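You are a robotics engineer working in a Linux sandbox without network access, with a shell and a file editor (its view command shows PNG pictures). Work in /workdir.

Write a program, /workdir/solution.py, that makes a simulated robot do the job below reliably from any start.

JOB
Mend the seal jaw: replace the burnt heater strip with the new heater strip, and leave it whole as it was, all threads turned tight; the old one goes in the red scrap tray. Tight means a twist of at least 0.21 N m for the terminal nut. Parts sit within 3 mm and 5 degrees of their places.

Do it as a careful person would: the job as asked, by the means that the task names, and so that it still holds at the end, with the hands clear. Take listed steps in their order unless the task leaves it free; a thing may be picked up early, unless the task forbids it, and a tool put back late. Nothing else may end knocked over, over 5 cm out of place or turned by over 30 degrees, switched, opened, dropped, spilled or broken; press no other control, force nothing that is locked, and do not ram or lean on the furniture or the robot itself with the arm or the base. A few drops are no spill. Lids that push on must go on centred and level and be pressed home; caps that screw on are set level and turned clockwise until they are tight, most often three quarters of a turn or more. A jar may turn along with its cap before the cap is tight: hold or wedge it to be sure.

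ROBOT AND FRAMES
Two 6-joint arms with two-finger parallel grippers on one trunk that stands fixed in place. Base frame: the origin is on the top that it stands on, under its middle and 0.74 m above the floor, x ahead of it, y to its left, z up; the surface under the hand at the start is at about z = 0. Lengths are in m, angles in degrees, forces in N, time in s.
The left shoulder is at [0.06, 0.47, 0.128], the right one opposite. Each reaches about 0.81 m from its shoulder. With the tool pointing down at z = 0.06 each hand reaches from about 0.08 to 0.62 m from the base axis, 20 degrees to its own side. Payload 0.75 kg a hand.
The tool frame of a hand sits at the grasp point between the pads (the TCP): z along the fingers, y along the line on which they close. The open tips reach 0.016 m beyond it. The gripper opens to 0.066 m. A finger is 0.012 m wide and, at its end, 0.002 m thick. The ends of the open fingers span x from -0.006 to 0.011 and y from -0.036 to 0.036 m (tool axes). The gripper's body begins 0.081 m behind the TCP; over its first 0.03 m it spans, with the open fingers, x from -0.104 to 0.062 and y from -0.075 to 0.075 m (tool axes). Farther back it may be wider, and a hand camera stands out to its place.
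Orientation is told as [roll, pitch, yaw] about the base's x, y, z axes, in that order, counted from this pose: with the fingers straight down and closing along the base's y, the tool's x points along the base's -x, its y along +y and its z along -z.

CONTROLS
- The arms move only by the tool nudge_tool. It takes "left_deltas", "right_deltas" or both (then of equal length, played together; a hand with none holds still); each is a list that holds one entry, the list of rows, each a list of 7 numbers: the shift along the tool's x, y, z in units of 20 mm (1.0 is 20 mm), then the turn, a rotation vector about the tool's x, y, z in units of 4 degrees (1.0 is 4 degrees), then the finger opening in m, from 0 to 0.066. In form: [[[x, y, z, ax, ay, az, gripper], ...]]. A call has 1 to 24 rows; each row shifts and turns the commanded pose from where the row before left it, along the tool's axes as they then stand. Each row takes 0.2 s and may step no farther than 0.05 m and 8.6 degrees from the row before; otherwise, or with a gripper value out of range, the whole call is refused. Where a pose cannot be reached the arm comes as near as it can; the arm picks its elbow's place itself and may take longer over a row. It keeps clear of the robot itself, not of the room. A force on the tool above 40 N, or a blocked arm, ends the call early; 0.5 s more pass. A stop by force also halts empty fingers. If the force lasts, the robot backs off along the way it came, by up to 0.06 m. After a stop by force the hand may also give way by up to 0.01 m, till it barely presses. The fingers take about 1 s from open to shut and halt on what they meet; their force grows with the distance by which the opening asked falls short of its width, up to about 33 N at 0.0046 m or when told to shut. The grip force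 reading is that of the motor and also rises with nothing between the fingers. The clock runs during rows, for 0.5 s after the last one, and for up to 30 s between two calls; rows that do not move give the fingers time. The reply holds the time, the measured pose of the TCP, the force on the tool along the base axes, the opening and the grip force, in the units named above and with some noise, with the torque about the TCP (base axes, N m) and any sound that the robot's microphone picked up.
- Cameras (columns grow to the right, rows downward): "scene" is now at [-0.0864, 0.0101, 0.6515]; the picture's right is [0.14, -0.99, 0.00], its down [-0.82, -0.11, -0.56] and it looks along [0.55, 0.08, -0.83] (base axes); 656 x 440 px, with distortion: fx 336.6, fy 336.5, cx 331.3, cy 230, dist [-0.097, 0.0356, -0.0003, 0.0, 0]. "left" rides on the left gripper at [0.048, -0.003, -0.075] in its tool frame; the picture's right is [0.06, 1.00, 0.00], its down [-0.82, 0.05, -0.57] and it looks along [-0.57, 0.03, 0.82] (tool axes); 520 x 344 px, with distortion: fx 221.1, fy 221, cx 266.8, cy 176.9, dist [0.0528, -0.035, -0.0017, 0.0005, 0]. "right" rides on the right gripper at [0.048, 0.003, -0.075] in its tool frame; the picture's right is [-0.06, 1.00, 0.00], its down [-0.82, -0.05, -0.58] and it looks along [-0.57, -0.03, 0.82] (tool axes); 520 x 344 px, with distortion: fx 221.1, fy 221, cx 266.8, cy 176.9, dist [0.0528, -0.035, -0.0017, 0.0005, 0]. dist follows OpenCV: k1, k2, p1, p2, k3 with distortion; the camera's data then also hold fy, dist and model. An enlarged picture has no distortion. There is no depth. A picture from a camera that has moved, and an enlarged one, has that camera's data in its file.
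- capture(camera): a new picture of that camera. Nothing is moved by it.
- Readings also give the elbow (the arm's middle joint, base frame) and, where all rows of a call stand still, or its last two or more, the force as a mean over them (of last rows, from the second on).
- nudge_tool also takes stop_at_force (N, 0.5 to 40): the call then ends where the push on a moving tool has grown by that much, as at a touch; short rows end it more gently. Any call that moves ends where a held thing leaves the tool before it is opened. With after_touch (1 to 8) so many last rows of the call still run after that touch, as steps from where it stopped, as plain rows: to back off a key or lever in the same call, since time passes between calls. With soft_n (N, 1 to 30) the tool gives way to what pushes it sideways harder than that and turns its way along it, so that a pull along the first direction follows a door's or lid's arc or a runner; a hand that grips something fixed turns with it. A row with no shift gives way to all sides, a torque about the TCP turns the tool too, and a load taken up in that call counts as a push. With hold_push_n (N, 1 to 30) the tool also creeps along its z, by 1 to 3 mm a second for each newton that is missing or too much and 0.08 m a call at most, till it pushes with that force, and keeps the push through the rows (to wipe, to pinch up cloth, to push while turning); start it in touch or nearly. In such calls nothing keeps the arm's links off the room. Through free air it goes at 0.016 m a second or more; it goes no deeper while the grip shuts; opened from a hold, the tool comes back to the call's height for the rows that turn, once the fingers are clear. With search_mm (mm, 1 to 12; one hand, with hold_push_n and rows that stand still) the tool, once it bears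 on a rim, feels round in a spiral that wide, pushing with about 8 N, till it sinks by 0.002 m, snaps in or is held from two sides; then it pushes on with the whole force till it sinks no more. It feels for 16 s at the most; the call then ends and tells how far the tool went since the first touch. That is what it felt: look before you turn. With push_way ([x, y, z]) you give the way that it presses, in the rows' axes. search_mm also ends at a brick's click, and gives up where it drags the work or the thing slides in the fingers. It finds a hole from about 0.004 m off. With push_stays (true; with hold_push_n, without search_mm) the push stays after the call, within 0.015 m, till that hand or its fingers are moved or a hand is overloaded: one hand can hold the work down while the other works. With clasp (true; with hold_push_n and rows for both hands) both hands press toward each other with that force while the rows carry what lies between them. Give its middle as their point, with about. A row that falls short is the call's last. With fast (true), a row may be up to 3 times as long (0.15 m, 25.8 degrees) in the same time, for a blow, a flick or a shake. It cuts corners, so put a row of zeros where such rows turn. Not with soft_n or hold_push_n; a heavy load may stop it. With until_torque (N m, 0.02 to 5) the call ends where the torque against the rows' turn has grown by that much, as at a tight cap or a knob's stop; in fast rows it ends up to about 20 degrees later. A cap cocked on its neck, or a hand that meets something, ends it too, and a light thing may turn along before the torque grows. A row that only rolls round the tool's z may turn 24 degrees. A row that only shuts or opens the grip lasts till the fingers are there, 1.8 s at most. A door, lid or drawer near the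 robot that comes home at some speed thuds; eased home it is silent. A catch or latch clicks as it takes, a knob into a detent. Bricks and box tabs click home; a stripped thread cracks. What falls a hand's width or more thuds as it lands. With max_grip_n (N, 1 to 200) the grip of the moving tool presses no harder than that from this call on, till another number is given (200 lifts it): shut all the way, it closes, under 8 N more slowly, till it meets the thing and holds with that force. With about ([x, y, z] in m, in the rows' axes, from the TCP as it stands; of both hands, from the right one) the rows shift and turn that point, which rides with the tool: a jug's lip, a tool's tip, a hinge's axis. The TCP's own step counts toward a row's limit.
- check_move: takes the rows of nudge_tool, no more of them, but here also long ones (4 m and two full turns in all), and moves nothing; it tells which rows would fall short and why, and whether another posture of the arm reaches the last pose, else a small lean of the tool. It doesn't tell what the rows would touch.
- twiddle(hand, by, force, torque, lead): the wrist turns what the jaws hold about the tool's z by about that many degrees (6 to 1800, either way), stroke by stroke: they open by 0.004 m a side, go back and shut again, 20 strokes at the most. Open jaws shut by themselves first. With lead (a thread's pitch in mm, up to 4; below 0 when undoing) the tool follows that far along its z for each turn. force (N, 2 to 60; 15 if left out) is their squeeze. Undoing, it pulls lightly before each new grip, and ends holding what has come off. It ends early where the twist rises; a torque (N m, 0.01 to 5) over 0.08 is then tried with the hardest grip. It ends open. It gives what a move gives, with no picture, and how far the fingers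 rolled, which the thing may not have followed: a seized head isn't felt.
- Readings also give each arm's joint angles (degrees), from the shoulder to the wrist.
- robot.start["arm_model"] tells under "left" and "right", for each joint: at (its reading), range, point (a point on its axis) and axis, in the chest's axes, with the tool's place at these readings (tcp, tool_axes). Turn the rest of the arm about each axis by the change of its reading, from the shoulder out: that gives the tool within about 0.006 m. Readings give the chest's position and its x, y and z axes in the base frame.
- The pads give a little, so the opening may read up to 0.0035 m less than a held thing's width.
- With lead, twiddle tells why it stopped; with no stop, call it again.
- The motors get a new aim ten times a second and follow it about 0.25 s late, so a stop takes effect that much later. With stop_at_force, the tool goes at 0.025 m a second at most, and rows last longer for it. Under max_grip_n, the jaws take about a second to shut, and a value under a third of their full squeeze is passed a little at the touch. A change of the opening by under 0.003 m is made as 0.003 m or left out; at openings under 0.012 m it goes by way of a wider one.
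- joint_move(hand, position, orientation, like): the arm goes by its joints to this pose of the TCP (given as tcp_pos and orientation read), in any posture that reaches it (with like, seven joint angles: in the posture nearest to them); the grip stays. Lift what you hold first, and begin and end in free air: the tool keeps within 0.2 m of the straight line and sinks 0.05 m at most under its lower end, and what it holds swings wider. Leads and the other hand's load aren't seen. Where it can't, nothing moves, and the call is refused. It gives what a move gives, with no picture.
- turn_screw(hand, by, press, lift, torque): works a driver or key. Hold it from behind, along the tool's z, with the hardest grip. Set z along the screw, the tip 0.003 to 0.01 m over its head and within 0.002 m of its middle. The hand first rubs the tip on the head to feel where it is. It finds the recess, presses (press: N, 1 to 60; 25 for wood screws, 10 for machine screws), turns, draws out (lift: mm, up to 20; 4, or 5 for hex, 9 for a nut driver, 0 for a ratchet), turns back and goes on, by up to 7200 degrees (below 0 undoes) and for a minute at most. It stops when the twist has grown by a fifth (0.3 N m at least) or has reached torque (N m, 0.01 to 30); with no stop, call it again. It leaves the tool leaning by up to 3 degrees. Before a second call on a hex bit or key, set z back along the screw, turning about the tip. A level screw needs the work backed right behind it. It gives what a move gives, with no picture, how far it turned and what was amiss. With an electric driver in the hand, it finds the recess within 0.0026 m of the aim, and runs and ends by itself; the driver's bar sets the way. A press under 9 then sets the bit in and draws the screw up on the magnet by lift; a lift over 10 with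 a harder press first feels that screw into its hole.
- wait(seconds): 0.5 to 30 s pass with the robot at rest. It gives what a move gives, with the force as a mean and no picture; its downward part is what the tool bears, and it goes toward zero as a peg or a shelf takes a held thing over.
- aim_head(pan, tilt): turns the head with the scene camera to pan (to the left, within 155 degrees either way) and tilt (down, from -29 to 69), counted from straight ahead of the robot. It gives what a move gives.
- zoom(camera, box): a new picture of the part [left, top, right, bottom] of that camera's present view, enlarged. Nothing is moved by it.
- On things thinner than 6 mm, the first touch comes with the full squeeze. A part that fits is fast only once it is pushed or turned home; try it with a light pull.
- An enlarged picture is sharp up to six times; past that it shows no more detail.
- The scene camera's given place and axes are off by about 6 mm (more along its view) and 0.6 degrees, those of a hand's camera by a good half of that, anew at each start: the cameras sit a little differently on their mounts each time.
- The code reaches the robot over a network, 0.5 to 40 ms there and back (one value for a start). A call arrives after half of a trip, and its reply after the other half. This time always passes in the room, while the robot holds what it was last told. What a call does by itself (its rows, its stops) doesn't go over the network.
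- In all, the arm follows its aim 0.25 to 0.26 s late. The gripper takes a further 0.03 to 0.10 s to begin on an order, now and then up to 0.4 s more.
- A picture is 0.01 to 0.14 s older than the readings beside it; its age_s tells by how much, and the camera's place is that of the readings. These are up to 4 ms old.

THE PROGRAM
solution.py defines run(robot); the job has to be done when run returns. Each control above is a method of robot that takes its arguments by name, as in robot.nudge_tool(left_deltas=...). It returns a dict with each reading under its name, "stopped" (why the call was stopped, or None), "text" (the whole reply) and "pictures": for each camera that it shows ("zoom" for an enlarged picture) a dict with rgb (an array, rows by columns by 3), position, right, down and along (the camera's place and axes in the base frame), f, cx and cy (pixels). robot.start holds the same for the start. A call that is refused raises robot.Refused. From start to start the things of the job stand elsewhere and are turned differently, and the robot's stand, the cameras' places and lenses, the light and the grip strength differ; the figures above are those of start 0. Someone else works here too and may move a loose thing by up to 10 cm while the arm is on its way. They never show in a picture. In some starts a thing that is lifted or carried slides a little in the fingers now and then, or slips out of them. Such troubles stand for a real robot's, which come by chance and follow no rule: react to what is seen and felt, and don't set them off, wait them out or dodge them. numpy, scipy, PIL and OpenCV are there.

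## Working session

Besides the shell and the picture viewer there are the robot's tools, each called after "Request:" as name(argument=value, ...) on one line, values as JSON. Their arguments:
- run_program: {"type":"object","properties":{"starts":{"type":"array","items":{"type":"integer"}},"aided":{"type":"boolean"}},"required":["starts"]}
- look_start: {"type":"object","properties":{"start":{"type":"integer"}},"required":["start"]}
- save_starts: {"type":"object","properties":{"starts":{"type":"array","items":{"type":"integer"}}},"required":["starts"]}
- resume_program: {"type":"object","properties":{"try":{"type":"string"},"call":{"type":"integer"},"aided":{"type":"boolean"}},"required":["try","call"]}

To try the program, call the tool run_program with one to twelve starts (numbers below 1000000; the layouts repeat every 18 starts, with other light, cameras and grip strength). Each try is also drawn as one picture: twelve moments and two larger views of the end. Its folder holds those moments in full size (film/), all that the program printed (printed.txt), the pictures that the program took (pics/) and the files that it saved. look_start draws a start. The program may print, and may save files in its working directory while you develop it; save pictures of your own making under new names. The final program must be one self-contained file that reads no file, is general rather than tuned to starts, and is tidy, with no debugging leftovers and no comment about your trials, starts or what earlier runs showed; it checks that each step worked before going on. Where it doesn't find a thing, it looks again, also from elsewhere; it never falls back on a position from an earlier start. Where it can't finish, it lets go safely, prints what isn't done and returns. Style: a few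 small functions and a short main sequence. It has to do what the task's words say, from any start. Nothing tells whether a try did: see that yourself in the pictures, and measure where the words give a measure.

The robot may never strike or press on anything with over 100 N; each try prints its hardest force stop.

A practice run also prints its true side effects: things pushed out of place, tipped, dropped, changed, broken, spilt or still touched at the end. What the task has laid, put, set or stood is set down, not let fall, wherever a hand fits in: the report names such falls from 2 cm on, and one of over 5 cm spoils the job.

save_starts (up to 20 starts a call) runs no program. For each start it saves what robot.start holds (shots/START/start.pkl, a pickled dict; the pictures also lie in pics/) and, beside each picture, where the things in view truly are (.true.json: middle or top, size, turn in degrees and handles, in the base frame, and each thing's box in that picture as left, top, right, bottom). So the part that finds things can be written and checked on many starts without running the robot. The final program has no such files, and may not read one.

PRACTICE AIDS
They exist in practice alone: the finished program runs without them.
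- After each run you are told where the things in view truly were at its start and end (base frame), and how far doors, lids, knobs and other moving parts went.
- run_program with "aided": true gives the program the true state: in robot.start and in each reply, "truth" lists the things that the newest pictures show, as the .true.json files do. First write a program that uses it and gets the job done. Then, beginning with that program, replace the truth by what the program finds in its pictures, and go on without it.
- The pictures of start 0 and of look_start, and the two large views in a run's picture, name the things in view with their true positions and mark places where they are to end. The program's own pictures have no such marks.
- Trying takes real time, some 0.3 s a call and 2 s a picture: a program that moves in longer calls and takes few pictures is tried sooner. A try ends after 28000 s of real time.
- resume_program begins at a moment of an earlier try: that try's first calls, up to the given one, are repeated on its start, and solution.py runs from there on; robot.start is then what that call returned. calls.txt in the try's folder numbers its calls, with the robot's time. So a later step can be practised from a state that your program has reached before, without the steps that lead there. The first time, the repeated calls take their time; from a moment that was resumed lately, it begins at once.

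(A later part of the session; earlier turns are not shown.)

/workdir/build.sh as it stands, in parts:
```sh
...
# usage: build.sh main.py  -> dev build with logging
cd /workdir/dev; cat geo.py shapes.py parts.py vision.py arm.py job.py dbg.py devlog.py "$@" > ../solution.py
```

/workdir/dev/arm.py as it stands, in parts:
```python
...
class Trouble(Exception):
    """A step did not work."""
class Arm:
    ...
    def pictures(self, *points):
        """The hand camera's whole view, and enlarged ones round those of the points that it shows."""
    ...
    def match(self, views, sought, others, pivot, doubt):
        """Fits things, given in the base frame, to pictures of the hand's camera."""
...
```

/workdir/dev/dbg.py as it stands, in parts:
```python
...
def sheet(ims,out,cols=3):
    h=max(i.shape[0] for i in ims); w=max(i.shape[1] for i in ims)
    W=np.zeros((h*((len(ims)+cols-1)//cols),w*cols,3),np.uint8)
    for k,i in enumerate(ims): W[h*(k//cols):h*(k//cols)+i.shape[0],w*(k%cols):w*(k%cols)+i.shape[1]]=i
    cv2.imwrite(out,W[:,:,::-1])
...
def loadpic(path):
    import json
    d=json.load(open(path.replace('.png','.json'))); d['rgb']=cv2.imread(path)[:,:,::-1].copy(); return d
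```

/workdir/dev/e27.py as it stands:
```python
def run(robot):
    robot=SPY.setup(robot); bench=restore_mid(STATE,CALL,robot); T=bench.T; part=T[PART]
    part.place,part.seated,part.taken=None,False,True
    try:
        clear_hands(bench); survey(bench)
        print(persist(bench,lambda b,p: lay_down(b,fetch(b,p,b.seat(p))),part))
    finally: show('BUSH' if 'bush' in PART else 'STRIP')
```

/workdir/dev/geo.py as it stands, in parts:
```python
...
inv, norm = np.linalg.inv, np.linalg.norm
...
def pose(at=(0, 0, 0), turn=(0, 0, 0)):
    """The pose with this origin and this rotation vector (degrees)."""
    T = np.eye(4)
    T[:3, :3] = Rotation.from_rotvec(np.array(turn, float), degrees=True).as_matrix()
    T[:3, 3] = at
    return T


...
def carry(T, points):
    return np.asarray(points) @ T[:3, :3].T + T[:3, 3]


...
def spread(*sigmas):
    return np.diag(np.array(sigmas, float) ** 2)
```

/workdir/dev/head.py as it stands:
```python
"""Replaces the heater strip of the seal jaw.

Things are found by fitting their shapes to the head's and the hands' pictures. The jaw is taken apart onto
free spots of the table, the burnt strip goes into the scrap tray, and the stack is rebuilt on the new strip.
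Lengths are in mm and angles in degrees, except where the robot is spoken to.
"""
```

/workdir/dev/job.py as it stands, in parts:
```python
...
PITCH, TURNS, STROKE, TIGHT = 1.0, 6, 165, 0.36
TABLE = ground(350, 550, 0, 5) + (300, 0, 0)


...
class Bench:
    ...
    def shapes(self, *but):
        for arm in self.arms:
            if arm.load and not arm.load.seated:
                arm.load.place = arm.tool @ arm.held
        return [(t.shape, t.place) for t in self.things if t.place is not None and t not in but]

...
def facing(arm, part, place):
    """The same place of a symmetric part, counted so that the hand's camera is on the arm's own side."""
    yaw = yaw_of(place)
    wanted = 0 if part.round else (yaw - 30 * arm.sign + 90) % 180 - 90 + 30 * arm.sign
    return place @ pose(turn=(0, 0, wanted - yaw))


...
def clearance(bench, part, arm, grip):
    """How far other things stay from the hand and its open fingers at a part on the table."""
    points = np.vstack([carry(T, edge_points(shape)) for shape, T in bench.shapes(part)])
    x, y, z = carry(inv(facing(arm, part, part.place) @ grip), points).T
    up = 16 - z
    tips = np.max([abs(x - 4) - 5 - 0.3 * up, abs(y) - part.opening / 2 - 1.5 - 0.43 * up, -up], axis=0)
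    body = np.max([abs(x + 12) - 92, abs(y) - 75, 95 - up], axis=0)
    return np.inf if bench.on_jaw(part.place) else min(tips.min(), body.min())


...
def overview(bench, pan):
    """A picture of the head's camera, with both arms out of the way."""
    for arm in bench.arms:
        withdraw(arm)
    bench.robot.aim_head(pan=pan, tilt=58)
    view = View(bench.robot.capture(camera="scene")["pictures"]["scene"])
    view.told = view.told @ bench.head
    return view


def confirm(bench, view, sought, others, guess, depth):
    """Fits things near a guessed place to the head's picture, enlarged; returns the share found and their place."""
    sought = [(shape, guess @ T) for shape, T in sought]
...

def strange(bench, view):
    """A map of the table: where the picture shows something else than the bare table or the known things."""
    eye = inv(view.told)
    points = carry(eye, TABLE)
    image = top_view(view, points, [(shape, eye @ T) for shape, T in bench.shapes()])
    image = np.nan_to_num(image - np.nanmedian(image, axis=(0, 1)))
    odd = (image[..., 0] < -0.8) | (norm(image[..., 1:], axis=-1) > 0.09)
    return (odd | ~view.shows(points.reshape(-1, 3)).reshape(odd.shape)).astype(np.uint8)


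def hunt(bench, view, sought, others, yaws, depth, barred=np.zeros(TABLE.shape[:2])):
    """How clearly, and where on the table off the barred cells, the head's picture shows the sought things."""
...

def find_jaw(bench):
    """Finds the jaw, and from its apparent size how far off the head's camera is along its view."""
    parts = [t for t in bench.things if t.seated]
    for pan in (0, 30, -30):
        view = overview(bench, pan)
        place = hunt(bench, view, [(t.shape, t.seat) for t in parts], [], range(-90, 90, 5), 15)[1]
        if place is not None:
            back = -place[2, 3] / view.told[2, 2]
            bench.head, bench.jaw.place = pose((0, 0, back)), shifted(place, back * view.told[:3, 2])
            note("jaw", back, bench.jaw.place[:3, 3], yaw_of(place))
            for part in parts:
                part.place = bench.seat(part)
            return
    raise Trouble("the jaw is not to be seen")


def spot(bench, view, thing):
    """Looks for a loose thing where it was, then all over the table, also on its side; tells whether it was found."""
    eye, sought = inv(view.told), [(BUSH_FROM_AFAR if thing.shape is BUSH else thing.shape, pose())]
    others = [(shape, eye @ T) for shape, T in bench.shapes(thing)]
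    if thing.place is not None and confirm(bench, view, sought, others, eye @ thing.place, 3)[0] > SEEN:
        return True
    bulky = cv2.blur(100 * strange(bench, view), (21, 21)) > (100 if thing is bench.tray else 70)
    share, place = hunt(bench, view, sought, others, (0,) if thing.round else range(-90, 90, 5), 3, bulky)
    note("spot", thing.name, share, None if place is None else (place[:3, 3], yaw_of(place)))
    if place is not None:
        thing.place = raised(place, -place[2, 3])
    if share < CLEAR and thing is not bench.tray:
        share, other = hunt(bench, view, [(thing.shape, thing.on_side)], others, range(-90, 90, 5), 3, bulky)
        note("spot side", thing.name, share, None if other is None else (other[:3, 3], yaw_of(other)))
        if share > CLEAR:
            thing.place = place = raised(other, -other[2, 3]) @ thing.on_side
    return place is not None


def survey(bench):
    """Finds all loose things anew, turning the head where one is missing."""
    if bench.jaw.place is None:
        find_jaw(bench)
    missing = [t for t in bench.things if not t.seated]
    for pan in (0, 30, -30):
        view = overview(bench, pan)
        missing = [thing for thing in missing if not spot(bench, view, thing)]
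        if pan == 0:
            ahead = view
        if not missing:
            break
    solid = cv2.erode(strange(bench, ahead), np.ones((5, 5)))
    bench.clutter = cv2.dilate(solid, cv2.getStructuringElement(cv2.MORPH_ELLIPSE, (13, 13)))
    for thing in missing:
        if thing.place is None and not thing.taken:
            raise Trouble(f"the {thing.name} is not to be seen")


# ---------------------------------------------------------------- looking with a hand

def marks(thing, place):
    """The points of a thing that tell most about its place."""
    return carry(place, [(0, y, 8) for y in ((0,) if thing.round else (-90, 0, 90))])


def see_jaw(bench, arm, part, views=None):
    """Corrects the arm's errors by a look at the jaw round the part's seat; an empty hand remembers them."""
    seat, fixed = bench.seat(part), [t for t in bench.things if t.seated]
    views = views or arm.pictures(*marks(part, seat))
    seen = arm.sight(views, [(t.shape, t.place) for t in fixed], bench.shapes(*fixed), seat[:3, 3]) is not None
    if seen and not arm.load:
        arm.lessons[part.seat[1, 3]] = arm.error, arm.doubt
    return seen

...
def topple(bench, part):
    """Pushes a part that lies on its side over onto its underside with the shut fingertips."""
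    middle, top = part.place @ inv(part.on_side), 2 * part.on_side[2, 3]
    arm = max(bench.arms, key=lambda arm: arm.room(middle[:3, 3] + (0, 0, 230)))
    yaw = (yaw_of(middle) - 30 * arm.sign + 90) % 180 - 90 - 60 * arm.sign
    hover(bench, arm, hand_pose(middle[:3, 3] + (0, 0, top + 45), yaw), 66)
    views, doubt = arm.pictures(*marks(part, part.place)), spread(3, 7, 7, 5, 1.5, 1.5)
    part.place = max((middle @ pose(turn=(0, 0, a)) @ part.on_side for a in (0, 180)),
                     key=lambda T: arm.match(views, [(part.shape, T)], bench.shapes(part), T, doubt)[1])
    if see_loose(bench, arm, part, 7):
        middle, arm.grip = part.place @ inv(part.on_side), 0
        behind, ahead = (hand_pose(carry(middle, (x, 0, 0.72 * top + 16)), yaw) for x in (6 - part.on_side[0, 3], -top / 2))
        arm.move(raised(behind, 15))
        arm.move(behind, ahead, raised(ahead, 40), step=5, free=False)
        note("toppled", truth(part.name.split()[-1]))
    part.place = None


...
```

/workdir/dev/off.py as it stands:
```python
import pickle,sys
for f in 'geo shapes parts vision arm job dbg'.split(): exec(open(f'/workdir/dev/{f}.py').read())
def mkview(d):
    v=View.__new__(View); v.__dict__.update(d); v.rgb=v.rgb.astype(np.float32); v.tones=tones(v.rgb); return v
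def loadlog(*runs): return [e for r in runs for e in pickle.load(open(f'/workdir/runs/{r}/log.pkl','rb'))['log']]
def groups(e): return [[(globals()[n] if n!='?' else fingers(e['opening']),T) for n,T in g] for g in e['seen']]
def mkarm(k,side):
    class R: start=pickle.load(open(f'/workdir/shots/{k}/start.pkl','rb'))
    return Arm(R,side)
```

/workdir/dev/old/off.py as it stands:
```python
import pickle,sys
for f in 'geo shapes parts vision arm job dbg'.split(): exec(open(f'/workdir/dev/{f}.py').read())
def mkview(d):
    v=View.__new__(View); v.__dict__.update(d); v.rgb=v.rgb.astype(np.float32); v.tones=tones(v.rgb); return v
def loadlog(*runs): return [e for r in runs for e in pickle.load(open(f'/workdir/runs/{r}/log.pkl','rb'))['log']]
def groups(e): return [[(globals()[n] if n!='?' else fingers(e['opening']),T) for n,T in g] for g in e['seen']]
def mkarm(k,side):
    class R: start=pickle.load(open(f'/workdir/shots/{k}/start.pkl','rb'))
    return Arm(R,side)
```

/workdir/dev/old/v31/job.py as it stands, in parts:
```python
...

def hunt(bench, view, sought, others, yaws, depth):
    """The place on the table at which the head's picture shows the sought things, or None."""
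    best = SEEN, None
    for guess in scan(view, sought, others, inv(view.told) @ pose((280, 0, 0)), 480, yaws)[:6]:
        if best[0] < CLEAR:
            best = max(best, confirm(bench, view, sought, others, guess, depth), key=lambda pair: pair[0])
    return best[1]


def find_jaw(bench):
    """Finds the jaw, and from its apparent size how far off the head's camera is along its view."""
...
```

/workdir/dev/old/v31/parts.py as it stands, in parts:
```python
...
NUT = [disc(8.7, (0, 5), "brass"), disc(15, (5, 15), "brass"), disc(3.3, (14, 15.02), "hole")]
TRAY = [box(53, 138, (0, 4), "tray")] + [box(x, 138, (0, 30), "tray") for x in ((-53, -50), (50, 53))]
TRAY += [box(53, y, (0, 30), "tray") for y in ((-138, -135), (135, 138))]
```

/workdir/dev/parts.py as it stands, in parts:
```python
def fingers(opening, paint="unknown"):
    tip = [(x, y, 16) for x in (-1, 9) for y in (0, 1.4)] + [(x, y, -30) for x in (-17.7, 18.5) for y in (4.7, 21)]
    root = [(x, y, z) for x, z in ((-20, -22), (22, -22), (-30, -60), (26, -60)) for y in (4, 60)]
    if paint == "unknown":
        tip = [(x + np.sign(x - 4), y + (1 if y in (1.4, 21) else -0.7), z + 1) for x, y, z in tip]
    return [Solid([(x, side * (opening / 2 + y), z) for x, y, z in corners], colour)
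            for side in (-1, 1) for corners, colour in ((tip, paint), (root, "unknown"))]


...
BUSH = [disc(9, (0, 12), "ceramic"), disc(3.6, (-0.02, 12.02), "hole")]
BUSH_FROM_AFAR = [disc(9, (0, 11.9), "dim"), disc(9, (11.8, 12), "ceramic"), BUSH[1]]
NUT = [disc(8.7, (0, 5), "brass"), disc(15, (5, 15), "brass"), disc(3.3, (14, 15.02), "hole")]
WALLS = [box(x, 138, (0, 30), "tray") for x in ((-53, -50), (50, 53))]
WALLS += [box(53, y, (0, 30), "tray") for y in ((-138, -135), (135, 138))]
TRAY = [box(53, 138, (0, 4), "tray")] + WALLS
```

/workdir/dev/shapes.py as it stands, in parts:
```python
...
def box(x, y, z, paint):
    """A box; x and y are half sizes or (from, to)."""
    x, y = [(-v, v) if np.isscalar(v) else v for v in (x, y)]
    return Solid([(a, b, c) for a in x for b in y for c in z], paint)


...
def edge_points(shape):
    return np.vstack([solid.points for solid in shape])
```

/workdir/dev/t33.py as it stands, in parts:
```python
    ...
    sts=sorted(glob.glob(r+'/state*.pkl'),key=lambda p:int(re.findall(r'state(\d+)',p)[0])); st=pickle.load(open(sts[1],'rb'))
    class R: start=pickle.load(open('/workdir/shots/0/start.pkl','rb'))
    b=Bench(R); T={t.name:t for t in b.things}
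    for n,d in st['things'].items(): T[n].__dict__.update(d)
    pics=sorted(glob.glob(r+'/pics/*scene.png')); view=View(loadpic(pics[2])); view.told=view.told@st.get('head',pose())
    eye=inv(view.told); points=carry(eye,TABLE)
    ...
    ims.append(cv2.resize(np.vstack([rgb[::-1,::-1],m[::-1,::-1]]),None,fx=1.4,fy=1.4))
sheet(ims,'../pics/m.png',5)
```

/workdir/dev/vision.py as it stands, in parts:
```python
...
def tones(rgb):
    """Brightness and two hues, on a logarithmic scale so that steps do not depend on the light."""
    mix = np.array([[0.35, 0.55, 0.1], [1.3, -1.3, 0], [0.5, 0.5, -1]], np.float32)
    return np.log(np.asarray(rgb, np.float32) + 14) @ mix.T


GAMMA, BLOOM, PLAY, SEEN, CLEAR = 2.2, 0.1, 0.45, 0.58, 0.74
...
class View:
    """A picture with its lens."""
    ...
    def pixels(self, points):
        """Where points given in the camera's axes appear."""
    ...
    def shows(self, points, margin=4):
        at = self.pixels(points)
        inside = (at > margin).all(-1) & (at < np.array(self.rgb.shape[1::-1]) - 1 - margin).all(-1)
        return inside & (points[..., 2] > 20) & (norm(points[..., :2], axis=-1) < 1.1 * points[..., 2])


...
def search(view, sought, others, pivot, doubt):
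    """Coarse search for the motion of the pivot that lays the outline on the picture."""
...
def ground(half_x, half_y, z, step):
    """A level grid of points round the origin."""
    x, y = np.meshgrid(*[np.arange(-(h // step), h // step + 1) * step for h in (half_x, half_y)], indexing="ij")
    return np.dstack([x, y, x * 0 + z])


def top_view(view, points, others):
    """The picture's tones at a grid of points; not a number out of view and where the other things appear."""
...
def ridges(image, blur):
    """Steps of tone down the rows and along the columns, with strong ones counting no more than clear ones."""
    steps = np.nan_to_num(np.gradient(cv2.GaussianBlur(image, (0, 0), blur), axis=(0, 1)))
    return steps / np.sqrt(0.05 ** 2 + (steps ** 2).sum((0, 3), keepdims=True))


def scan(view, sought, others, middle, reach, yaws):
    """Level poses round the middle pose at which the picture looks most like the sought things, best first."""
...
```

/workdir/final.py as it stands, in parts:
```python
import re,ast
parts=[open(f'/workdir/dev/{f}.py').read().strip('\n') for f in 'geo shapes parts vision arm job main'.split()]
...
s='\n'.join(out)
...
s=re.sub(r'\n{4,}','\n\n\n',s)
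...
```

Request:
resume_program(try="035_start113", call=88, aided=true)

```text
start 113: the program ran to its end; ended at 274 s after 128 calls; force stops 0; side effects: none; picture: runs/043_start113/film.png
truly, at the start (base frame, m): new heater strip middle [0.207, -0.283, 0.005], turned -167.0 degrees; seal cover middle [0.25, 0.05, 0.047], turned -90.0 degrees; clamp frame middle [0.25, 0.05, 0.05], turned -90.0 degrees; ceramic bush middle [0.25, 0.15, 0.06], turned -90.0 degrees; ceramic bush middle [0.25, -0.05, 0.06], turned -90.0 degrees; terminal nut middle [0.25, 0.15, 0.073], turned -90.0 degrees; terminal nut middle [0.25, -0.05, 0.073], turned -90.0 degrees; red scrap tray top [0.36, 0.33, 0.004], turned -90.0 degrees; red scrap tray middle [0.36, 0.33, 0.015], turned -90.0 degrees; leaflet middle [0.583, -0.009, 0.133], turned -91.0 degrees
truly, at the end (base frame, m): new heater strip middle [0.207, -0.283, 0.005], turned -167.0 degrees; seal cover middle [0.25, 0.05, 0.047], turned -90.0 degrees; clamp frame middle [0.25, 0.05, 0.05], turned -90.0 degrees; ceramic bush middle [0.222, 0.201, 0.009], turned -95.0 degrees; ceramic bush middle [0.25, -0.05, 0.06], turned -90.0 degrees; terminal nut middle [0.258, 0.272, 0.008], turned 5.0 degrees; terminal nut middle [0.25, -0.05, 0.073], turned -90.0 degrees; burnt heater strip middle [0.25, 0.05, 0.041], turned -90.0 degrees; red scrap tray top [0.36, 0.33, 0.004], turned -90.0 degrees; red scrap tray middle [0.36, 0.33, 0.015], turned -90.0 degrees
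 [0.68 2.47 1.79 0.5  0.5  2.1 ]
  [193] t=250.8 BUSH share 0.78 x [ 7.29 -4.99  0.01  0.01  0.01  0.45] sd [0.37 2.43 1.89 0.5  0.49 1.71]
spot side left bush 0.7837901263526987 (array([ 665.16, -250.95,    0.01]), np.float64(75.45244843228792))
TROUBLE 193 a place is out of reach
  [198] t=257.8 BUSH_FROM_AFAR share 0.16 x [-1.06 -0.12 -0.05 -0.01 -0.02  0.04] sd [3.65 4.52 0.33 0.5  0.5  2.49]
  [199] t=257.8 BUSH_FROM_AFAR share 0.21 x [ 1.25 -3.23  0.01  0.01 -0.    0.15] sd [0.39 1.63 2.51 0.5  0.5  2.43]
spot left bush 0.58 None
  [200] t=257.8 BUSH share 0.20 x [ 0.48  6.33 -0.   -0.01  0.02  0.28] sd [1.42 0.8  2.53 0.5  0.49 2.1 ]
  [201] t=257.8 BUSH share 0.20 x [-6.7   3.34  0.   -0.01 -0.01 -0.31] sd [1.58 0.52 2.51 0.5  0.5  2.14]
  [202] t=257.8 BUSH share 0.35 x [-3.93  2.74 -0.06 -0.   -0.02 -0.08] sd [1.47 0.63 2.55 0.5  0.49 2.3 ]
  [203] t=257.8 BUSH share 0.26 x [ 1.5  -2.14 -0.02  0.    0.01 -0.23] sd [1.38 2.13 1.81 0.5  0.5  2.3 ]
  [204] t=257.8 BUSH share 0.67 x [ 7.75 -3.36 -0.02  0.01  0.03  0.17] sd [0.3  2.42 1.92 0.5  0.49 1.86]
  [205] t=257.8 BUSH share 0.74 x [  9.31 -10.96   0.03   0.02   0.05  -0.15] sd [0.57 2.32 1.91 0.5  0.49 1.64]
spot side left bush 0.7366707288362565 (array([662.34, 223.85,   0.03]), np.float64(-60.14972893914113))
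  [209] t=267.1 BUSH_FROM_AFAR share 0.49 x [ 1.4  -0.62  0.08 -0.01 -0.04  0.03] sd [3.04 3.9  0.36 0.5  0.49 2.4 ]
  [210] t=267.1 BUSH_FROM_AFAR share 0.26 x [-10.17   4.53  -0.12  -0.01  -0.    -0.03] sd [1.96 0.89 2.18 0.5  0.5  2.46]
  [211] t=267.1 BUSH_FROM_AFAR share 0.29 x [ 2.9   9.62  0.21 -0.02  0.   -0.15] sd [0.41 1.58 2.55 0.5  0.5  2.45]
spot left bush 0.58 None
  [212] t=267.1 BUSH share 0.21 x [-4.11 -3.22 -0.01  0.01 -0.   -0.33] sd [1.15 0.39 2.78 0.5  0.5  2.33]
  [213] t=267.1 BUSH share 0.23 x [-4.17  3.85 -0.01 -0.01 -0.01  0.02] sd [1.44 0.59 2.58 0.5  0.5  2.16]
  [214] t=267.1 BUSH share 0.28 x [ 1.57 -4.07  0.02  0.01  0.01 -0.59] sd [1.32 0.29 2.74 0.5  0.5  2.26]
  [215] t=267.1 BUSH share 0.47 x [-15.67   1.34   0.05  -0.    -0.03   0.8 ] sd [0.9  2.2  1.92 0.5  0.49 1.9 ]
  [216] t=267.1 BUSH share 0.75 x [ 7.13 -5.1   0.02  0.01  0.02  0.37] sd [0.37 2.43 1.89 0.5  0.49 1.79]
spot side left bush 0.7519953987177604 (array([ 665.23, -251.13,    0.02]), np.float64(75.37238853412444))
TROUBLE 216 a place is out of reach

cost {'joint_move': (2, 1, 2), 'nudge_tool': (2, 5, 5), 'aim_head': (12, 19, 88), 'capture': (12, 15, 0), 'zoom': (100, 167, 0)} real 283
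```

```bash
cd /workdir; python3 final.py; cd dev; cat > t35.py <<'E'
exec(open('off.py').read())
import glob,re
r='../runs/043_start113'
st=pickle.load(open('../runs/035_start113/state74.pkl','rb'))
class R: start=pickle.load(open('/workdir/shots/0/start.pkl','rb'))
b=Bench(R); T={t.name:t for t in b.things}
for n,d in st['things'].items(): T[n].__dict__.update(d)
p=T['left bush']; p.place=None; p.seated=False
pics=sorted(glob.glob(r+'/pics/*scene.png')); print(pics[:6]); ims=[]
for f in pics[1:4]:
    view=View(loadpic(f)); view.told=view.told@st['head']; eye=inv(view.told)
    others=[(s,eye@P) for s,P in b.shapes(p)]; im=view.rgb.astype(np.uint8).copy()
    G=scan(view,[(BUSH,p.on_side)],others,eye@pose((280,0,0)),480,range(-90,90,5))
    print([(view.told@g)[:2,3].round().tolist() for g in G[:12]])
    for k,g in enumerate(G[:12]):
        c=view.pixels(g[None,:3,3])[0].astype(int); cv2.circle(im,tuple(int(v) for v in c),12,(255,0,255),1); cv2.putText(im,str(k),(int(c[0])+10,int(c[1])),0,0.4,(255,255,0))
    c=view.pixels(carry(eye,[(222,201,9)]))[0].astype(int)
    crop=cv2.resize(view.rgb[c[1]-30:c[1]+30,c[0]-45:c[0]+45].astype(np.uint8),None,fx=7,fy=7,interpolation=cv2.INTER_CUBIC)
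    ims+= [im,crop]
sheet(ims[0::2]+ims[1::2],'../pics/m.png',3)
E
python3 t35.py
```

```text
1317 lines; longest 132
['../runs/043_start113/pics/120_scene.png', '../runs/043_start113/pics/132_scene.png', '../runs/043_start113/pics/139_scene.png', '../runs/043_start113/pics/152_scene.png', '../runs/043_start113/pics/155_scene.png', '../runs/043_start113/pics/168_scene.png']
[[-117.0, 298.0], [28.0, 483.0], [-8.0, 402.0], [-116.0, 328.0], [658.0, -257.0], [653.0, 224.0], [556.0, -230.0], [740.0, -279.0], [557.0, -113.0], [536.0, 203.0], [-16.0, 436.0], [667.0, 79.0]]
[[-25.0, -411.0], [69.0, -460.0], [71.0, -369.0], [-7.0, 412.0], [34.0, -369.0], [658.0, 236.0], [560.0, -104.0], [-11.0, 443.0], [731.0, -266.0], [543.0, -218.0], [543.0, 212.0], [659.0, -246.0]]
[[-117.0, 298.0], [-8.0, 404.0], [-116.0, 328.0], [6.0, 44.0], [27.0, 486.0], [737.0, -279.0], [659.0, -258.0], [653.0, 224.0], [542.0, -225.0], [557.0, -113.0], [534.0, 202.0], [-13.0, 432.0]]
```

View /workdir/pics/m.png

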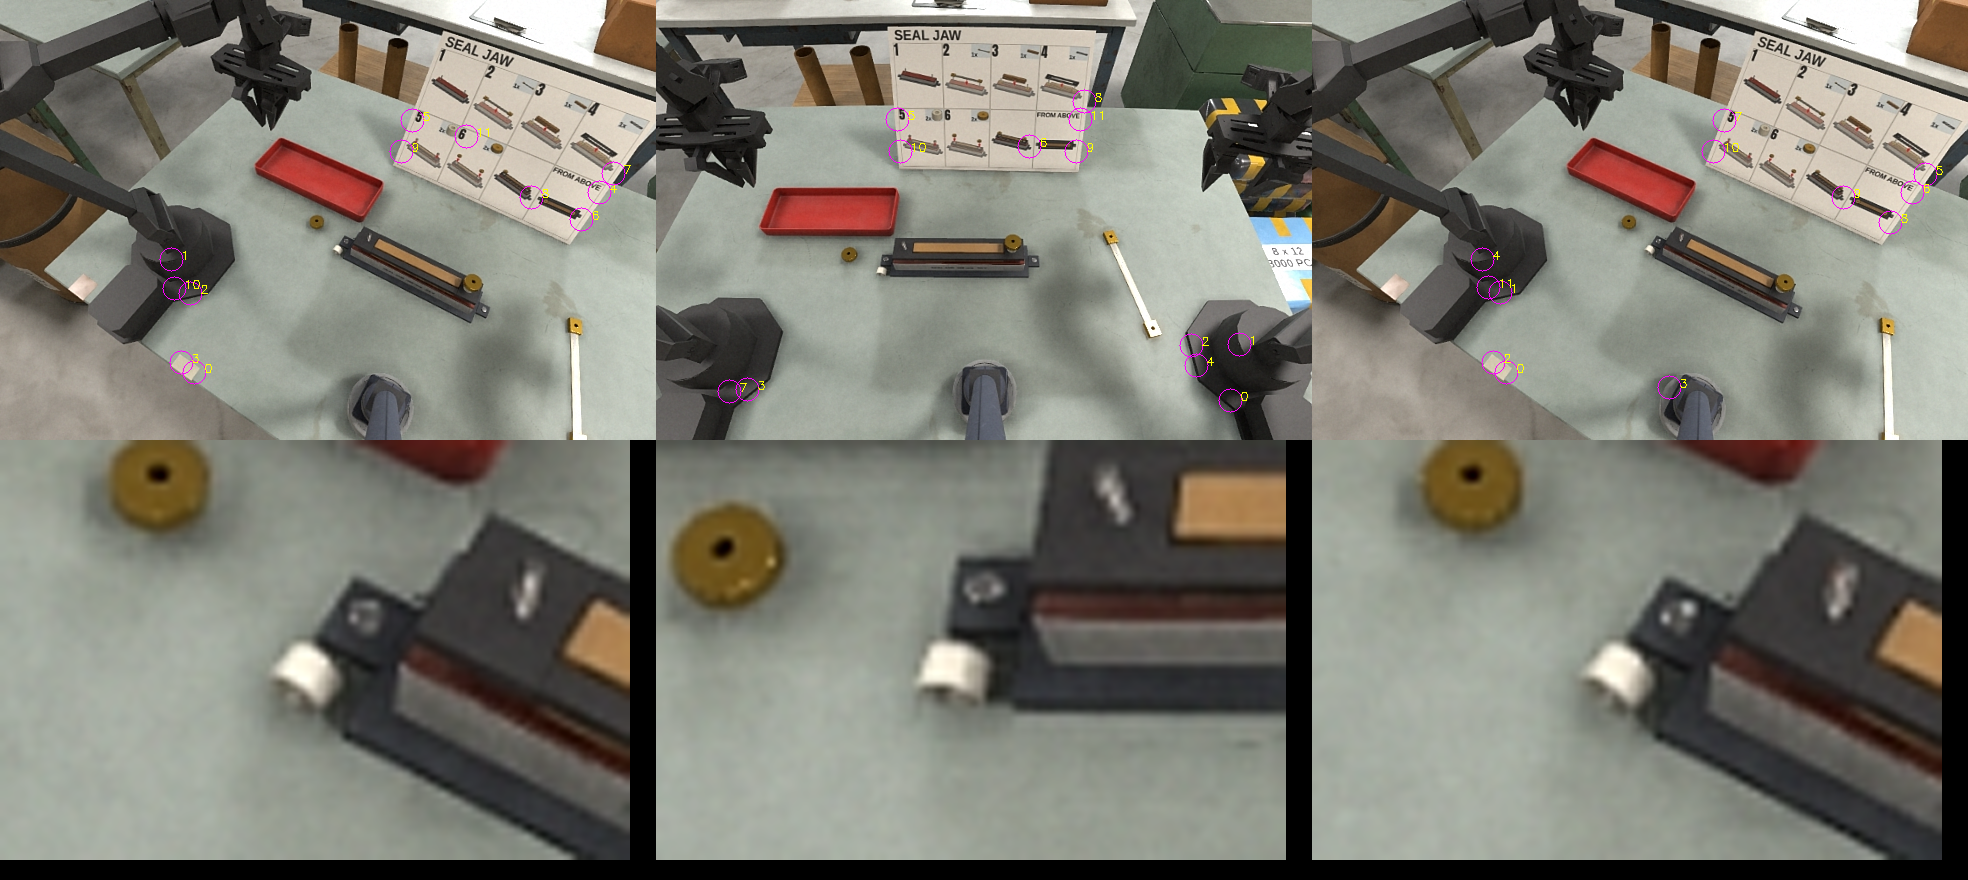

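```bash
cd /workdir/dev; cat t30.py; python3 - <<'E'
import pickle
S=pickle.load(open('scanset.pkl','rb')); print(len(S), type(S[0])); 
e=S[0]
print([ (k,type(v)) for k,v in e.items()] if isinstance(e,dict) else [type(v) for v in e])
E
grep -l "scanset.pkl" *.py
```

```text
exec(open('off.py').read())
import collections,time,itertools
D=pickle.load(open('scanset.pkl','rb'))
def ridges2(image,sig):
    steps = np.nan_to_num(np.gradient(cv2.GaussianBlur(image, (0, 0), sig), axis=(0, 1)))
    return steps / np.sqrt(0.05 ** 2 + (steps ** 2).sum((0, 3), keepdims=True))
def scan2(view, sought, others, middle, reach, yaws, opts):
    size = abs(np.vstack([carry(T, edge_points(shape)) for shape, T in sought])).max(0) * (1, 1, 0.7) + (10, 10, 0)
    wide = reach + norm(size[:2])
    top = top_view(view, carry(middle, ground(wide, wide, size[2], 2)), others); out={}
    for shade,sig,power,win in opts:
      found=[]
      for yaw in yaws:
        turned, patch = middle @ pose(turn=(0, 0, yaw)), ground(*size, 2)
        rays=unit(carry(turned, patch).reshape(-1, 3))
        depth,paints = cast(rays, [(shape, turned @ T) for shape, T in sought])
        z=carry(inv(turned),rays*depth[:,None])[:,2]
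        t=TONES[paints].copy(); t[(paints!=0)&(z<size[2]/0.7-1),0]-=shade
        model = ridges2(t.reshape(patch.shape),sig)
        spin = cv2.getRotationMatrix2D((len(top) // 2,) * 2, -yaw, 1)
        image = ridges2(cv2.warpAffine(top, spin, top.shape[:2], borderValue=(np.nan,) * 3),sig)
        score = sum(cv2.matchTemplate(a, b, cv2.TM_CCORR) for a, b in zip(image, model)) / (model ** 2).sum()
        busy = cv2.matchTemplate(cv2.blur((image ** 2).sum((0, 3)),(win,win)), np.ones(patch.shape[:2], np.float32), cv2.TM_CCORR) / (model ** 2).sum()
        score = score / (np.maximum(busy,0) + 0.3) ** power
        for _ in range(12):
            k = np.array(np.unravel_index(score.argmax(), score.shape))
            found.append((score.max(), turned @ pose((*(2 * k + 1 - score.shape), 0))))
            cv2.circle(score, (int(k[1]), int(k[0])), 12, 0, -1)
      found = sorted(found, key=lambda pair: -pair[0])[:40]
      out[shade,sig,power,win]=[(s,T) for k, (s,T) in enumerate(found) if all(norm(T[:3, 3] - U[:3, 3]) > 20 for _,U in found[:k])]
    return out
R=collections.defaultdict(list)
opts=[(sh,sig,p,w) for sh in (0,0.55) for sig in (0.8,1.5) for p,w in ((0,1),(0.5,1),(0.5,31))]
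for d in D:
    if d['name'] not in('BUSH','NUT'): continue
    view=View(loadpic(d['pic'])); view.told=view.told@d['head']
    others=[(globals()[k],T) for k,T in d['others']]
    for o,f in scan2(view,[(globals()[d['name']],pose())],others,inv(view.told)@pose((280,0,0)),480,(0,),opts).items():
        ok=[k for k,(s,T) in enumerate(f) if norm(T[:3,3]-d['T'][:3,3])<12]
        R[d['name'],o].append((ok[0],f[ok[0]][0]/[s for k,(s,T) in enumerate(f) if k not in ok][0]) if ok else (99,0))
for k in sorted(R): a=np.array(R[k]); print(k,*a[:,0].astype(int),'ratio min/med',a[:,1].min().round(2),np.median(a[:,1]).round(2))
134 <class 'dict'>
[('pic', <class 'str'>), ('head', <class 'numpy.ndarray'>), ('name', <class 'str'>), ('T', <class 'numpy.ndarray'>), ('others', <class 'list'>), ('share', <class 'numpy.float64'>)]
t27.py
t28.py
t29.py
t30.py
```

```bash
cd /workdir/dev; python3 - <<'E'
s=open('job.py').read()
def rep(a,b):
    global s
    assert s.count(a)==1,(s.count(a),a); s=s.replace(a,b)
a=s.index("def strange("); b=s.index("def find_jaw(")
s=s[:a]+'''def hunt(bench, view, sought, others, yaws, depth):
    """How clearly, and where on the table, the head's picture shows the sought things."""
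    best, hiding = (SEEN, None), [(WALLS if shape is TRAY else shape, T) for shape, T in others]
    for guess in scan(view, sought, hiding, inv(view.told) @ pose((280, 0, 0)), 480, yaws)[:6]:
        if best[0] < CLEAR:
            best = max(best, confirm(bench, view, sought, others, guess, depth), key=lambda pair: pair[0])
    return best


'''+s[b:]
rep('''    bulky = cv2.blur(100 * strange(bench, view), (21, 21)) > (100 if thing is bench.tray else 70)
''','')
s=s.replace(", 3, bulky)",", 3)")
rep('''    """A picture of the head's camera, with both arms out of the way."""''','''    """A picture of the head's camera, with both arms out of the way and all but the free table blanked out."""''')
rep('''    view.told = view.told @ bench.head
    return view
''','''    view.told = view.told @ bench.head
    points, free = carry(inv(view.told), TABLE[bench.clutter == 0]), np.zeros(view.rgb.shape[:2], np.uint8)
    free[tuple(view.pixels(points[view.shows(points)]).astype(int).T[::-1])] = 1
    view.tones[cv2.dilate(free, np.ones((7, 7))) == 0] = np.nan
    return view
''')
a=s.index("    solid = cv2.erode(strange"); b=s.index("# ---------------------------------------------------------------- looking with a hand")
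s=s[:a]+'''    for thing in missing:
        if thing.place is None and not thing.taken:
            raise Trouble(f"the {thing.name} is not to be seen")
    if not bench.clutter.any():
        map_clutter(bench, ahead)


def map_clutter(bench, view):
    """Marks, with a margin, where the picture shows something else than the bare table or the known things."""
    eye = inv(view.told)
    points = carry(eye, TABLE)
    image = top_view(view, points, [(shape, eye @ T) for shape, T in bench.shapes()])
    image = np.nan_to_num(image - np.nanmedian(image, axis=(0, 1)))
    odd = (image[..., 0] < -0.8) | (norm(image[..., 1:], axis=-1) > 0.09)
    odd |= ~view.shows(points.reshape(-1, 3)).reshape(odd.shape)
    odd = cv2.erode(cv2.dilate(odd.astype(np.uint8), np.ones((3, 3))), np.ones((7, 7)))
    bench.clutter = cv2.dilate(odd, cv2.getStructuringElement(cv2.MORPH_ELLIPSE, (13, 13)))


'''+s[b:]
open('job.py','w').write(s)
E
cat > t36.py <<'E'
exec(open('off.py').read())
import collections,glob,re,os
def note(*a): pass
D=pickle.load(open('scanset.pkl','rb'))
class R: start=pickle.load(open('/workdir/shots/0/start.pkl','rb'))
def states(r): return sorted(glob.glob(r+'/state*.pkl'),key=lambda p:int(re.findall(r'state(\d+)',p)[0]))
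def mk(pic,head,clutter):
    class Rb:
        def aim_head(s,**k): pass
        def capture(s,**k): return dict(pictures=dict(scene=loadpic(pic)))
    class B: arms=[]; robot=Rb()
    B.head=head; B.clutter=clutter
    return overview(B,0)
cases=[]
for d in D:
    r=os.path.dirname(os.path.dirname(d['pic'])); sts=states(r)
    if d['name']=='BASE' or '+' in d['name']: continue
    cl=pickle.load(open(sts[1],'rb'))['clutter'] if len(sts)>1 and d['name'] in('BUSH','NUT','COVER','FRAME','BURNT') else np.zeros(TABLE.shape[:2],np.uint8)
    if cl.any() and r.split('/')[-1]<'031': cl=cv2.erode(cl,cv2.getStructuringElement(cv2.MORPH_ELLIPSE,(11,11)))
    shape=BUSH_FROM_AFAR if d['name']=='BUSH' else globals()[d['name']]
    cases.append((d['name'],mk(d['pic'],d['head'],cl),[(shape,pose())],[(globals()[k],T) for k,T in d['others']],d['T'][:3,3],(0,) if d['name'] in('BUSH','NUT') else range(-90,90,5)))
for run,st,name,at,pics in (('035_start113',74,'left bush',(222,201,0),['043_start113/pics/120','043_start113/pics/132','043_start113/pics/139']),('035_start121',69,'left bush',(332,48,0),['035_start121/pics/114']),('035_start111',733,'new strip',(221,-299,0),['035_start111/pics/798'])):
    st=pickle.load(open(f'../runs/{run}/state{st}.pkl','rb')); b=Bench(R); T={t.name:t for t in b.things}
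    for n,d in st['things'].items(): T[n].__dict__.update(d)
    for pic in pics:
        v=mk(f'../runs/{pic}_scene.png',st['head'],st['clutter']); eye=inv(v.told); p=T[name]
        cases.append(('side '+name,v,[(p.shape,p.on_side)],[(s,eye@P) for s,P in b.shapes(p)],carry(eye,at),range(-90,90,15 if p.round else 5)))
old=ridges
def make(th):
    def f(image,blur):
        known=cv2.GaussianBlur(np.isfinite(image).astype(np.float32),(0,0),blur)
        steps=np.array(np.gradient(cv2.GaussianBlur(np.nan_to_num(image),(0,0),blur)/(known+1e-6),axis=(0,1)))*(known>th)
        return (steps/np.sqrt(0.05**2+(steps**2).sum((0,3),keepdims=True))).astype(np.float32)
    return f
cnt=collections.Counter(); keep=[]
for c in cases:
    cnt[c[0]]+=1
    if cnt[c[0]]<=(40 if len(c[5])==1 else 6): keep.append(c)
for label,f in (('old',old),('0.9',make(0.9)),('0.7',make(0.7))):
    ridges=f; Rk=collections.defaultdict(list)
    for name,v,sought,others,at,yaws in keep:
        G=scan(v,sought,[(WALLS if s is TRAY else s,T) for s,T in others],inv(v.told)@pose((280,0,0)),480,yaws)
        ok=[k for k,T in enumerate(G) if norm(T[:3,3]-at)<14]; Rk[name].append(ok[0] if ok else 99)
    print(label); [print('  ',k,*v,flush=True) for k,v in Rk.items()]
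E
time python3 t36.py
```

```text
old
   TRAY 0 0 0 0 0 0
   STRIP 0 0 0 0 0 0
   NUT 0 0 0 0 0 0 0 0 0 0 0 0 0 0 0 0 0 0 0 0 0 0 0
   BURNT 0 0 0 99 99 0
   BUSH 0 0 0 0 0 0 0 0 0 0 0 4 0 0 0 0 0 0 0 0 0
   COVER 0 0 0 0 0 0
   FRAME 0 0 0 0 0 0
   side left bush 99 99 99 0
   side new strip 0
0.9
   TRAY 0 0 0 0 0 0
   STRIP 0 0 0 0 0 0
   NUT 0 0 0 0 0 0 0 0 0 0 0 0 0 0 0 0 0 0 0 0 0 0 0
   BURNT 99 1 2 21 99 99
   BUSH 0 0 0 0 0 0 0 0 0 0 0 0 0 0 0 0 0 0 0 0 0
   COVER 0 0 0 0 0 0
   FRAME 0 0 0 0 0 0
   side left bush 0 0 0 0
   side new strip 0
0.7
   TRAY 0 0 0 0 0 0
   STRIP 0 0 0 0 0 0
   NUT 0 0 0 0 0 0 0 0 0 0 0 0 0 0 0 0 0 0 0 0 0 0 0
   BURNT 99 2 3 19 99 99
   BUSH 0 0 0 0 0 0 0 0 0 0 0 0 0 0 0 0 0 0 0 0 0
   COVER 0 0 0 0 0 0
   FRAME 0 0 0 0 0 0
   side left bush 0 0 0 0
   side new strip 0
real	7m38.706s
user	7m42.635s
sys	0m11.040s
```

```bash
cd /workdir/dev; python3 - <<'E'
def rep(a,b,n=1):
    global s
    assert s.count(a)==n,(s.count(a),a); s=s.replace(a,b)
s=open('shapes.py').read()
rep('''def fingers(''','''def points_of(things):
    """The edge points of things given as (shape, pose)."""
    return np.vstack([carry(T, edge_points(shape)) for shape, T in things])


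def fingers(''') if 'def fingers(' in s else None
if 'points_of' not in s: s=s.rstrip('\n')+'''


def points_of(things):
    """The edge points of things given as (shape, pose)."""
    return np.vstack([carry(T, edge_points(shape)) for shape, T in things])
'''
open('shapes.py','w').write(s)
s=open('parts.py').read()
rep('''WALLS = [box(x, 138, (0, 30), "tray") for x in ((-53, -50), (50, 53))]
WALLS += [box(53, y, (0, 30), "tray") for y in ((-138, -135), (135, 138))]
TRAY = [box(53, 138, (0, 4), "tray")] + WALLS''','''TRAY = [box(53, 138, (0, 4), "tray")] + [box(x, 138, (0, 30), "tray") for x in ((-53, -50), (50, 53))]
TRAY += [box(53, y, (0, 30), "tray") for y in ((-138, -135), (135, 138))]''')
open('parts.py','w').write(s)
s=open('vision.py').read()
rep("np.vstack([carry(T, edge_points(shape)) for shape, T in sought])","points_of(sought)",2)
rep('''    steps = np.nan_to_num(np.gradient(cv2.GaussianBlur(image, (0, 0), blur), axis=(0, 1)))
''','''    known, smooth = (cv2.GaussianBlur(v.astype(np.float32), (0, 0), blur) for v in (np.isfinite(image), np.nan_to_num(image)))
    steps = np.array(np.gradient(smooth / np.maximum(known, 0.01), axis=(0, 1))) * (known > 0.9)
''')
open('vision.py','w').write(s)
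s=open('job.py').read()
rep("np.vstack([carry(T, edge_points(shape)) for shape, T in sought])","points_of(sought)")
rep('''    points = np.vstack([carry(T, edge_points(shape)) for shape, T in bench.shapes(part)])
    x, y, z = carry(inv(facing(arm, part, part.place) @ grip), points).T
''','''    x, y, z = carry(inv(facing(arm, part, part.place) @ grip), points_of(bench.shapes(part))).T
''')
a=s.index("def hunt("); b=s.index("def find_jaw(")
s=s[:a]+'''def hunt(bench, view, sought, others, yaws, depth, hints=()):
    """How clearly, and where on the table, the head's picture shows the sought things."""
    best = SEEN, None
    for guess in [*hints, *scan(view, sought, others, inv(view.told) @ pose((280, 0, 0)), 480, yaws)[:6]]:
        if best[0] < CLEAR:
            best = max(best, confirm(bench, view, sought, others, guess, depth), key=lambda pair: pair[0])
    return best


'''+s[b:]
rep('''    share, place = hunt(bench, view, sought, others, (0,) if thing.round else range(-90, 90, 5), 3)
''','''    hints = [eye @ bench.tray.place @ pose((x, 0, 4)) for x in (0, -15, 15, -30, 30) if thing is bench.burnt]
    share, place = hunt(bench, view, sought, others, (0,) if thing.round else YAWS, 3, hints)
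''')
rep("range(-90, 90, 5)","YAWS",2)
rep("TABLE = ground(350, 550, 0, 5) + (300, 0, 0)\n","TABLE, YAWS = ground(350, 550, 0, 5) + (300, 0, 0), range(-90, 90, 5)\n")
rep('''    views, doubt = arm.pictures(*marks(part, part.place)), spread(3, 7, 7, 5, 1.5, 1.5)
    part.place = max((middle @ pose(turn=(0, 0, a)) @ part.on_side for a in (0, 180)),
                     key=lambda T: arm.match(views, [(part.shape, T)], bench.shapes(part), T, doubt)[1])
''','''    views, others, ways = arm.pictures(*marks(part, part.place)), bench.shapes(part), []
    for T in (middle @ pose(turn=(0, 0, a)) @ part.on_side for a in (0, 180)):
        share = arm.match(views, [(part.shape, T)], others, T, spread(3, 7, 7, 5, 1.5, 1.5))[1]
        ways.append((share + 0.003 * min(norm(points_of(others) - carry(T, (0, 0, -top / 2)), axis=1).min(), 15), T))
    part.place = max(ways, key=lambda way: way[0])[1]
''')
open('job.py','w').write(s)
E
grep -n "points_of" shapes.py; cd /workdir; echo "STATE,CALL,PART='/workdir/runs/035_start113/state74.pkl',88,'left bush'" > dev/st.py; sed -i "s/finally: show(.*/finally: show()/" dev/e27.py; ./build.sh st.py e27.py
```

```text
45:def points_of(things):
```

Request:
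resume_program(try="035_start113", call=88, aided=true)

```text
start 113: the program ran to its end; ended at 476 s after 346 calls; force stops 0; side effects: none; picture: runs/044_start113/film.png
truly, at the start (base frame, m): new heater strip middle [0.207, -0.283, 0.005], turned -167.0 degrees; seal cover middle [0.25, 0.05, 0.047], turned -90.0 degrees; clamp frame middle [0.25, 0.05, 0.05], turned -90.0 degrees; ceramic bush middle [0.25, 0.15, 0.06], turned -90.0 degrees; ceramic bush middle [0.25, -0.05, 0.06], turned -90.0 degrees; terminal nut middle [0.25, 0.15, 0.073], turned -90.0 degrees; terminal nut middle [0.25, -0.05, 0.073], turned -90.0 degrees; red scrap tray top [0.36, 0.33, 0.004], turned -90.0 degrees; red scrap tray middle [0.36, 0.33, 0.015], turned -90.0 degrees; leaflet middle [0.583, -0.009, 0.133], turned -91.0 degrees
truly, at the end (base frame, m): new heater strip middle [0.207, -0.283, 0.005], turned -167.0 degrees; seal cover middle [0.25, 0.05, 0.047], turned -90.0 degrees; clamp frame middle [0.25, 0.05, 0.05], turned -90.0 degrees; ceramic bush middle [0.222, 0.201, 0.009], turned -95.0 degrees; ceramic bush middle [0.25, -0.05, 0.06], turned -90.0 degrees; terminal nut middle [0.258, 0.272, 0.008], turned 5.0 degrees; terminal nut middle [0.25, -0.05, 0.073], turned -90.0 degrees; burnt heater strip middle [0.25, 0.05, 0.041], turned -90.0 degrees; red scrap tray top [0.36, 0.33, 0.004], turned -90.0 degrees; red scrap tray middle [0.36, 0.33, 0.015], turned -90.0 degrees; leaflet middle [0.583, -0.009, 0.133], turned -91.0 degrees
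Mishap: the left bush is lost.
Mishap: the left bush is lost.
Mishap: the left bush is lost.
Mishap: the left bush is lost.
Mishap: the left bush is lost.
Mishap: the left bush is lost.
Mishap: the left bush is lost.
False
spot left bush 0.58 None
spot side left bush 0.6352203808892997 (array([214.87, 206.57,  -0.33]), np.float64(65.85439237408619))
spot left bush 0.58 None
spot side left bush 0.58 None
spot left bush 0.58 None
spot side left bush 0.58 None
TROUBLE 140 the left bush is lost
spot left bush 0.58 None
spot side left bush 0.5918368621497677 (array([214.9 , 206.48,  -0.31]), np.float64(65.7412469264001))
spot left bush 0.58 None
spot side left bush 0.58 None
spot left bush 0.58 None
spot side left bush 0.58 None
TROUBLE 189 the left bush is lost
spot left bush 0.58 None
spot side left bush 0.614388302923497 (array([214.86, 206.38,  -0.24]), np.float64(66.0307941093743))
spot left bush 0.58 None
spot side left bush 0.58 None
spot left bush 0.58 None
spot side left bush 0.58 None
TROUBLE 238 the left bush is lost
spot left bush 0.58 None
spot side left bush 0.6285145294892364 (array([214.87, 206.4 ,  -0.23]), np.float64(65.83482352176244))
spot left bush 0.58 None
spot side left bush 0.58 None
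spot left bush 0.58 None
spot side left bush 0.58 None
TROUBLE 287 the left bush is lost
spot left bush 0.58 None
spot side left bush 0.6207235053000806 (array([214.82, 206.42,  -0.25]), np.float64(65.76289269852208))
spot left bush 0.58 None
spot side left bush 0.58 None
spot left bush 0.58 None
spot side left bush 0.58 None
TROUBLE 336 the left bush is lost
spot left bush 0.58 None
spot side left bush 0.5990551217892663 (array([214.88, 206.41,  -0.19]), np.float64(70.32121933787084))
spot left bush 0.58 None
spot side left bush 0.58 None
spot left bush 0.58 None
spot side left bush 0.6416456993857537 (array([220.12, 210.96,  -0.28]), np.float64(75.45077330094497))
TROUBLE 385 the left bush is lost
spot left bush 0.58 None
spot side left bush 0.6233309981097614 (array([214.92, 206.55,  -0.25]), np.float64(65.88516038028644))
spot left bush 0.58 None
spot side left bush 0.7165423302816429 (array([ -1.76, -47.25,   0.02]), np.float64(85.73259720739932))
spot left bush 0.58 None
spot side left bush 0.58 None
TROUBLE 434 the left bush is lost

cost {'joint_move': (2, 1, 2), 'nudge_tool': (15, 73, 131), 'aim_head': (21, 37, 170), 'capture': (28, 34, 0), 'zoom': (280, 441, 0)} real 789
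```

```bash
cd /workdir/runs/044_start113; grep -E "\] t=[0-9.]+ BUSH share" notes.txt | head -19 | cut -c1-120; python3 - <<'E'
import re,glob,cv2,numpy as np
L=[l for l in open('notes.txt') if re.search(r'\] t=[\d.]+ BUSH share',l)]
ks=[int(re.findall(r'\[(\d+)\]',l)[0]) for l in L]
pick=[ks[0],ks[1],ks[6],ks[7],ks[12],ks[13]]
k=[k for k,l in zip(ks,L) if 'share 0.72' in l]; pick+=k[:1]
ims=[cv2.resize(cv2.imread(glob.glob(f'fit{k:04d}_*.jpg')[0]),(480,440)) for k in pick]
ims+=[ims[0]*0]*(8-len(ims))
cv2.imwrite('/workdir/pics/m.png',np.vstack([np.hstack(ims[:4]),np.hstack(ims[4:])]))
E
```

```text
  [103] t=180.3 BUSH share 0.64 x [-2.31  6.33 -0.33 -0.01 -0.03  0.85] sd [1.25 0.8  2.52 0.5  0.49 1.93]
  [104] t=180.3 BUSH share 0.44 x [20.7   0.59  0.15 -0.    0.02 -0.04] sd [1.59 1.69 2.01 0.5  0.5  2.11]
  [105] t=180.3 BUSH share 0.24 x [-0.03 11.37  0.03 -0.02 -0.02  0.72] sd [0.25 0.64 2.94 0.5  0.48 1.7 ]
  [106] t=180.3 BUSH share 0.19 x [-3.13  8.86  0.11 -0.01 -0.01 -0.04] sd [1.62 0.47 2.59 0.5  0.5  2.31]
  [107] t=180.3 BUSH share 0.00 x [-0.32 -0.86 -0.    0.   -0.    0.05] sd [1.47 0.66 2.66 0.5  0.5  2.33]
  [108] t=180.3 BUSH share 0.28 x [-24.35   0.97   0.4   -0.    -0.06  -0.06] sd [1.22 1.12 2.58 0.5  0.49 2.18]
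  [118] t=193.4 BUSH share 0.31 x [ 2.1  -1.95 -0.09  0.    0.06  1.24] sd [0.34 0.62 2.9  0.5  0.46 1.53]
  [119] t=193.4 BUSH share 0.55 x [-4.51  9.19  0.01 -0.02  0.02  0.08] sd [0.79 1.29 2.62 0.5  0.49 2.15]
  [120] t=193.4 BUSH share 0.13 x [ 9.95 -0.96  0.12  0.    0.02 -0.11] sd [1.47 0.69 2.66 0.5  0.5  2.29]
  [121] t=193.4 BUSH share 0.02 x [-1.04 -1.24  0.01  0.   -0.   -0.13] sd [1.48 1.39 2.38 0.5  0.5  2.33]
  [122] t=193.4 BUSH share 0.57 x [ 0.63  6.55 -0.01 -0.01  0.    1.13] sd [0.33 0.64 2.91 0.5  0.48 1.64]
  [123] t=193.4 BUSH share 0.00 x [ 1.31  1.63 -0.   -0.    0.    0.01] sd [0.88 0.85 2.98 0.5  0.5  2.4 ]
  [132] t=203.9 BUSH share 0.52 x [-17.43   4.2    0.03  -0.01  -0.01  -0.26] sd [1.27 2.07 1.94 0.5  0.5  2.04]
  [133] t=203.9 BUSH share 0.34 x [15.9  -9.19  0.1   0.01  0.02 -0.06] sd [1.6  1.66 2.03 0.5  0.5  2.29]
  [134] t=203.9 BUSH share 0.54 x [-18.66  -0.42   0.09   0.    -0.01  -0.21] sd [1.28 2.01 1.99 0.5  0.5  2.1 ]
  [135] t=203.9 BUSH share 0.31 x [-21.41  -2.6    0.41   0.01  -0.06   0.09] sd [1.18 1.13 2.63 0.5  0.5  2.21]
  [136] t=203.9 BUSH share 0.17 x [ 0.62  8.48  0.   -0.01  0.02  0.16] sd [1.28 0.9  2.59 0.5  0.5  2.2 ]
  [137] t=203.9 BUSH share 0.53 x [-1.91  7.57 -0.32 -0.01 -0.02  0.81] sd [1.37 0.77 2.47 0.5  0.49 2.03]
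  [140] t=217.2 BUSH share 0.13 x [ 5.48 -3.78  1.35  0.11  0.14 -0.01] sd [0.56 1.02 2.28 1.92 1.93 2.  ]
```

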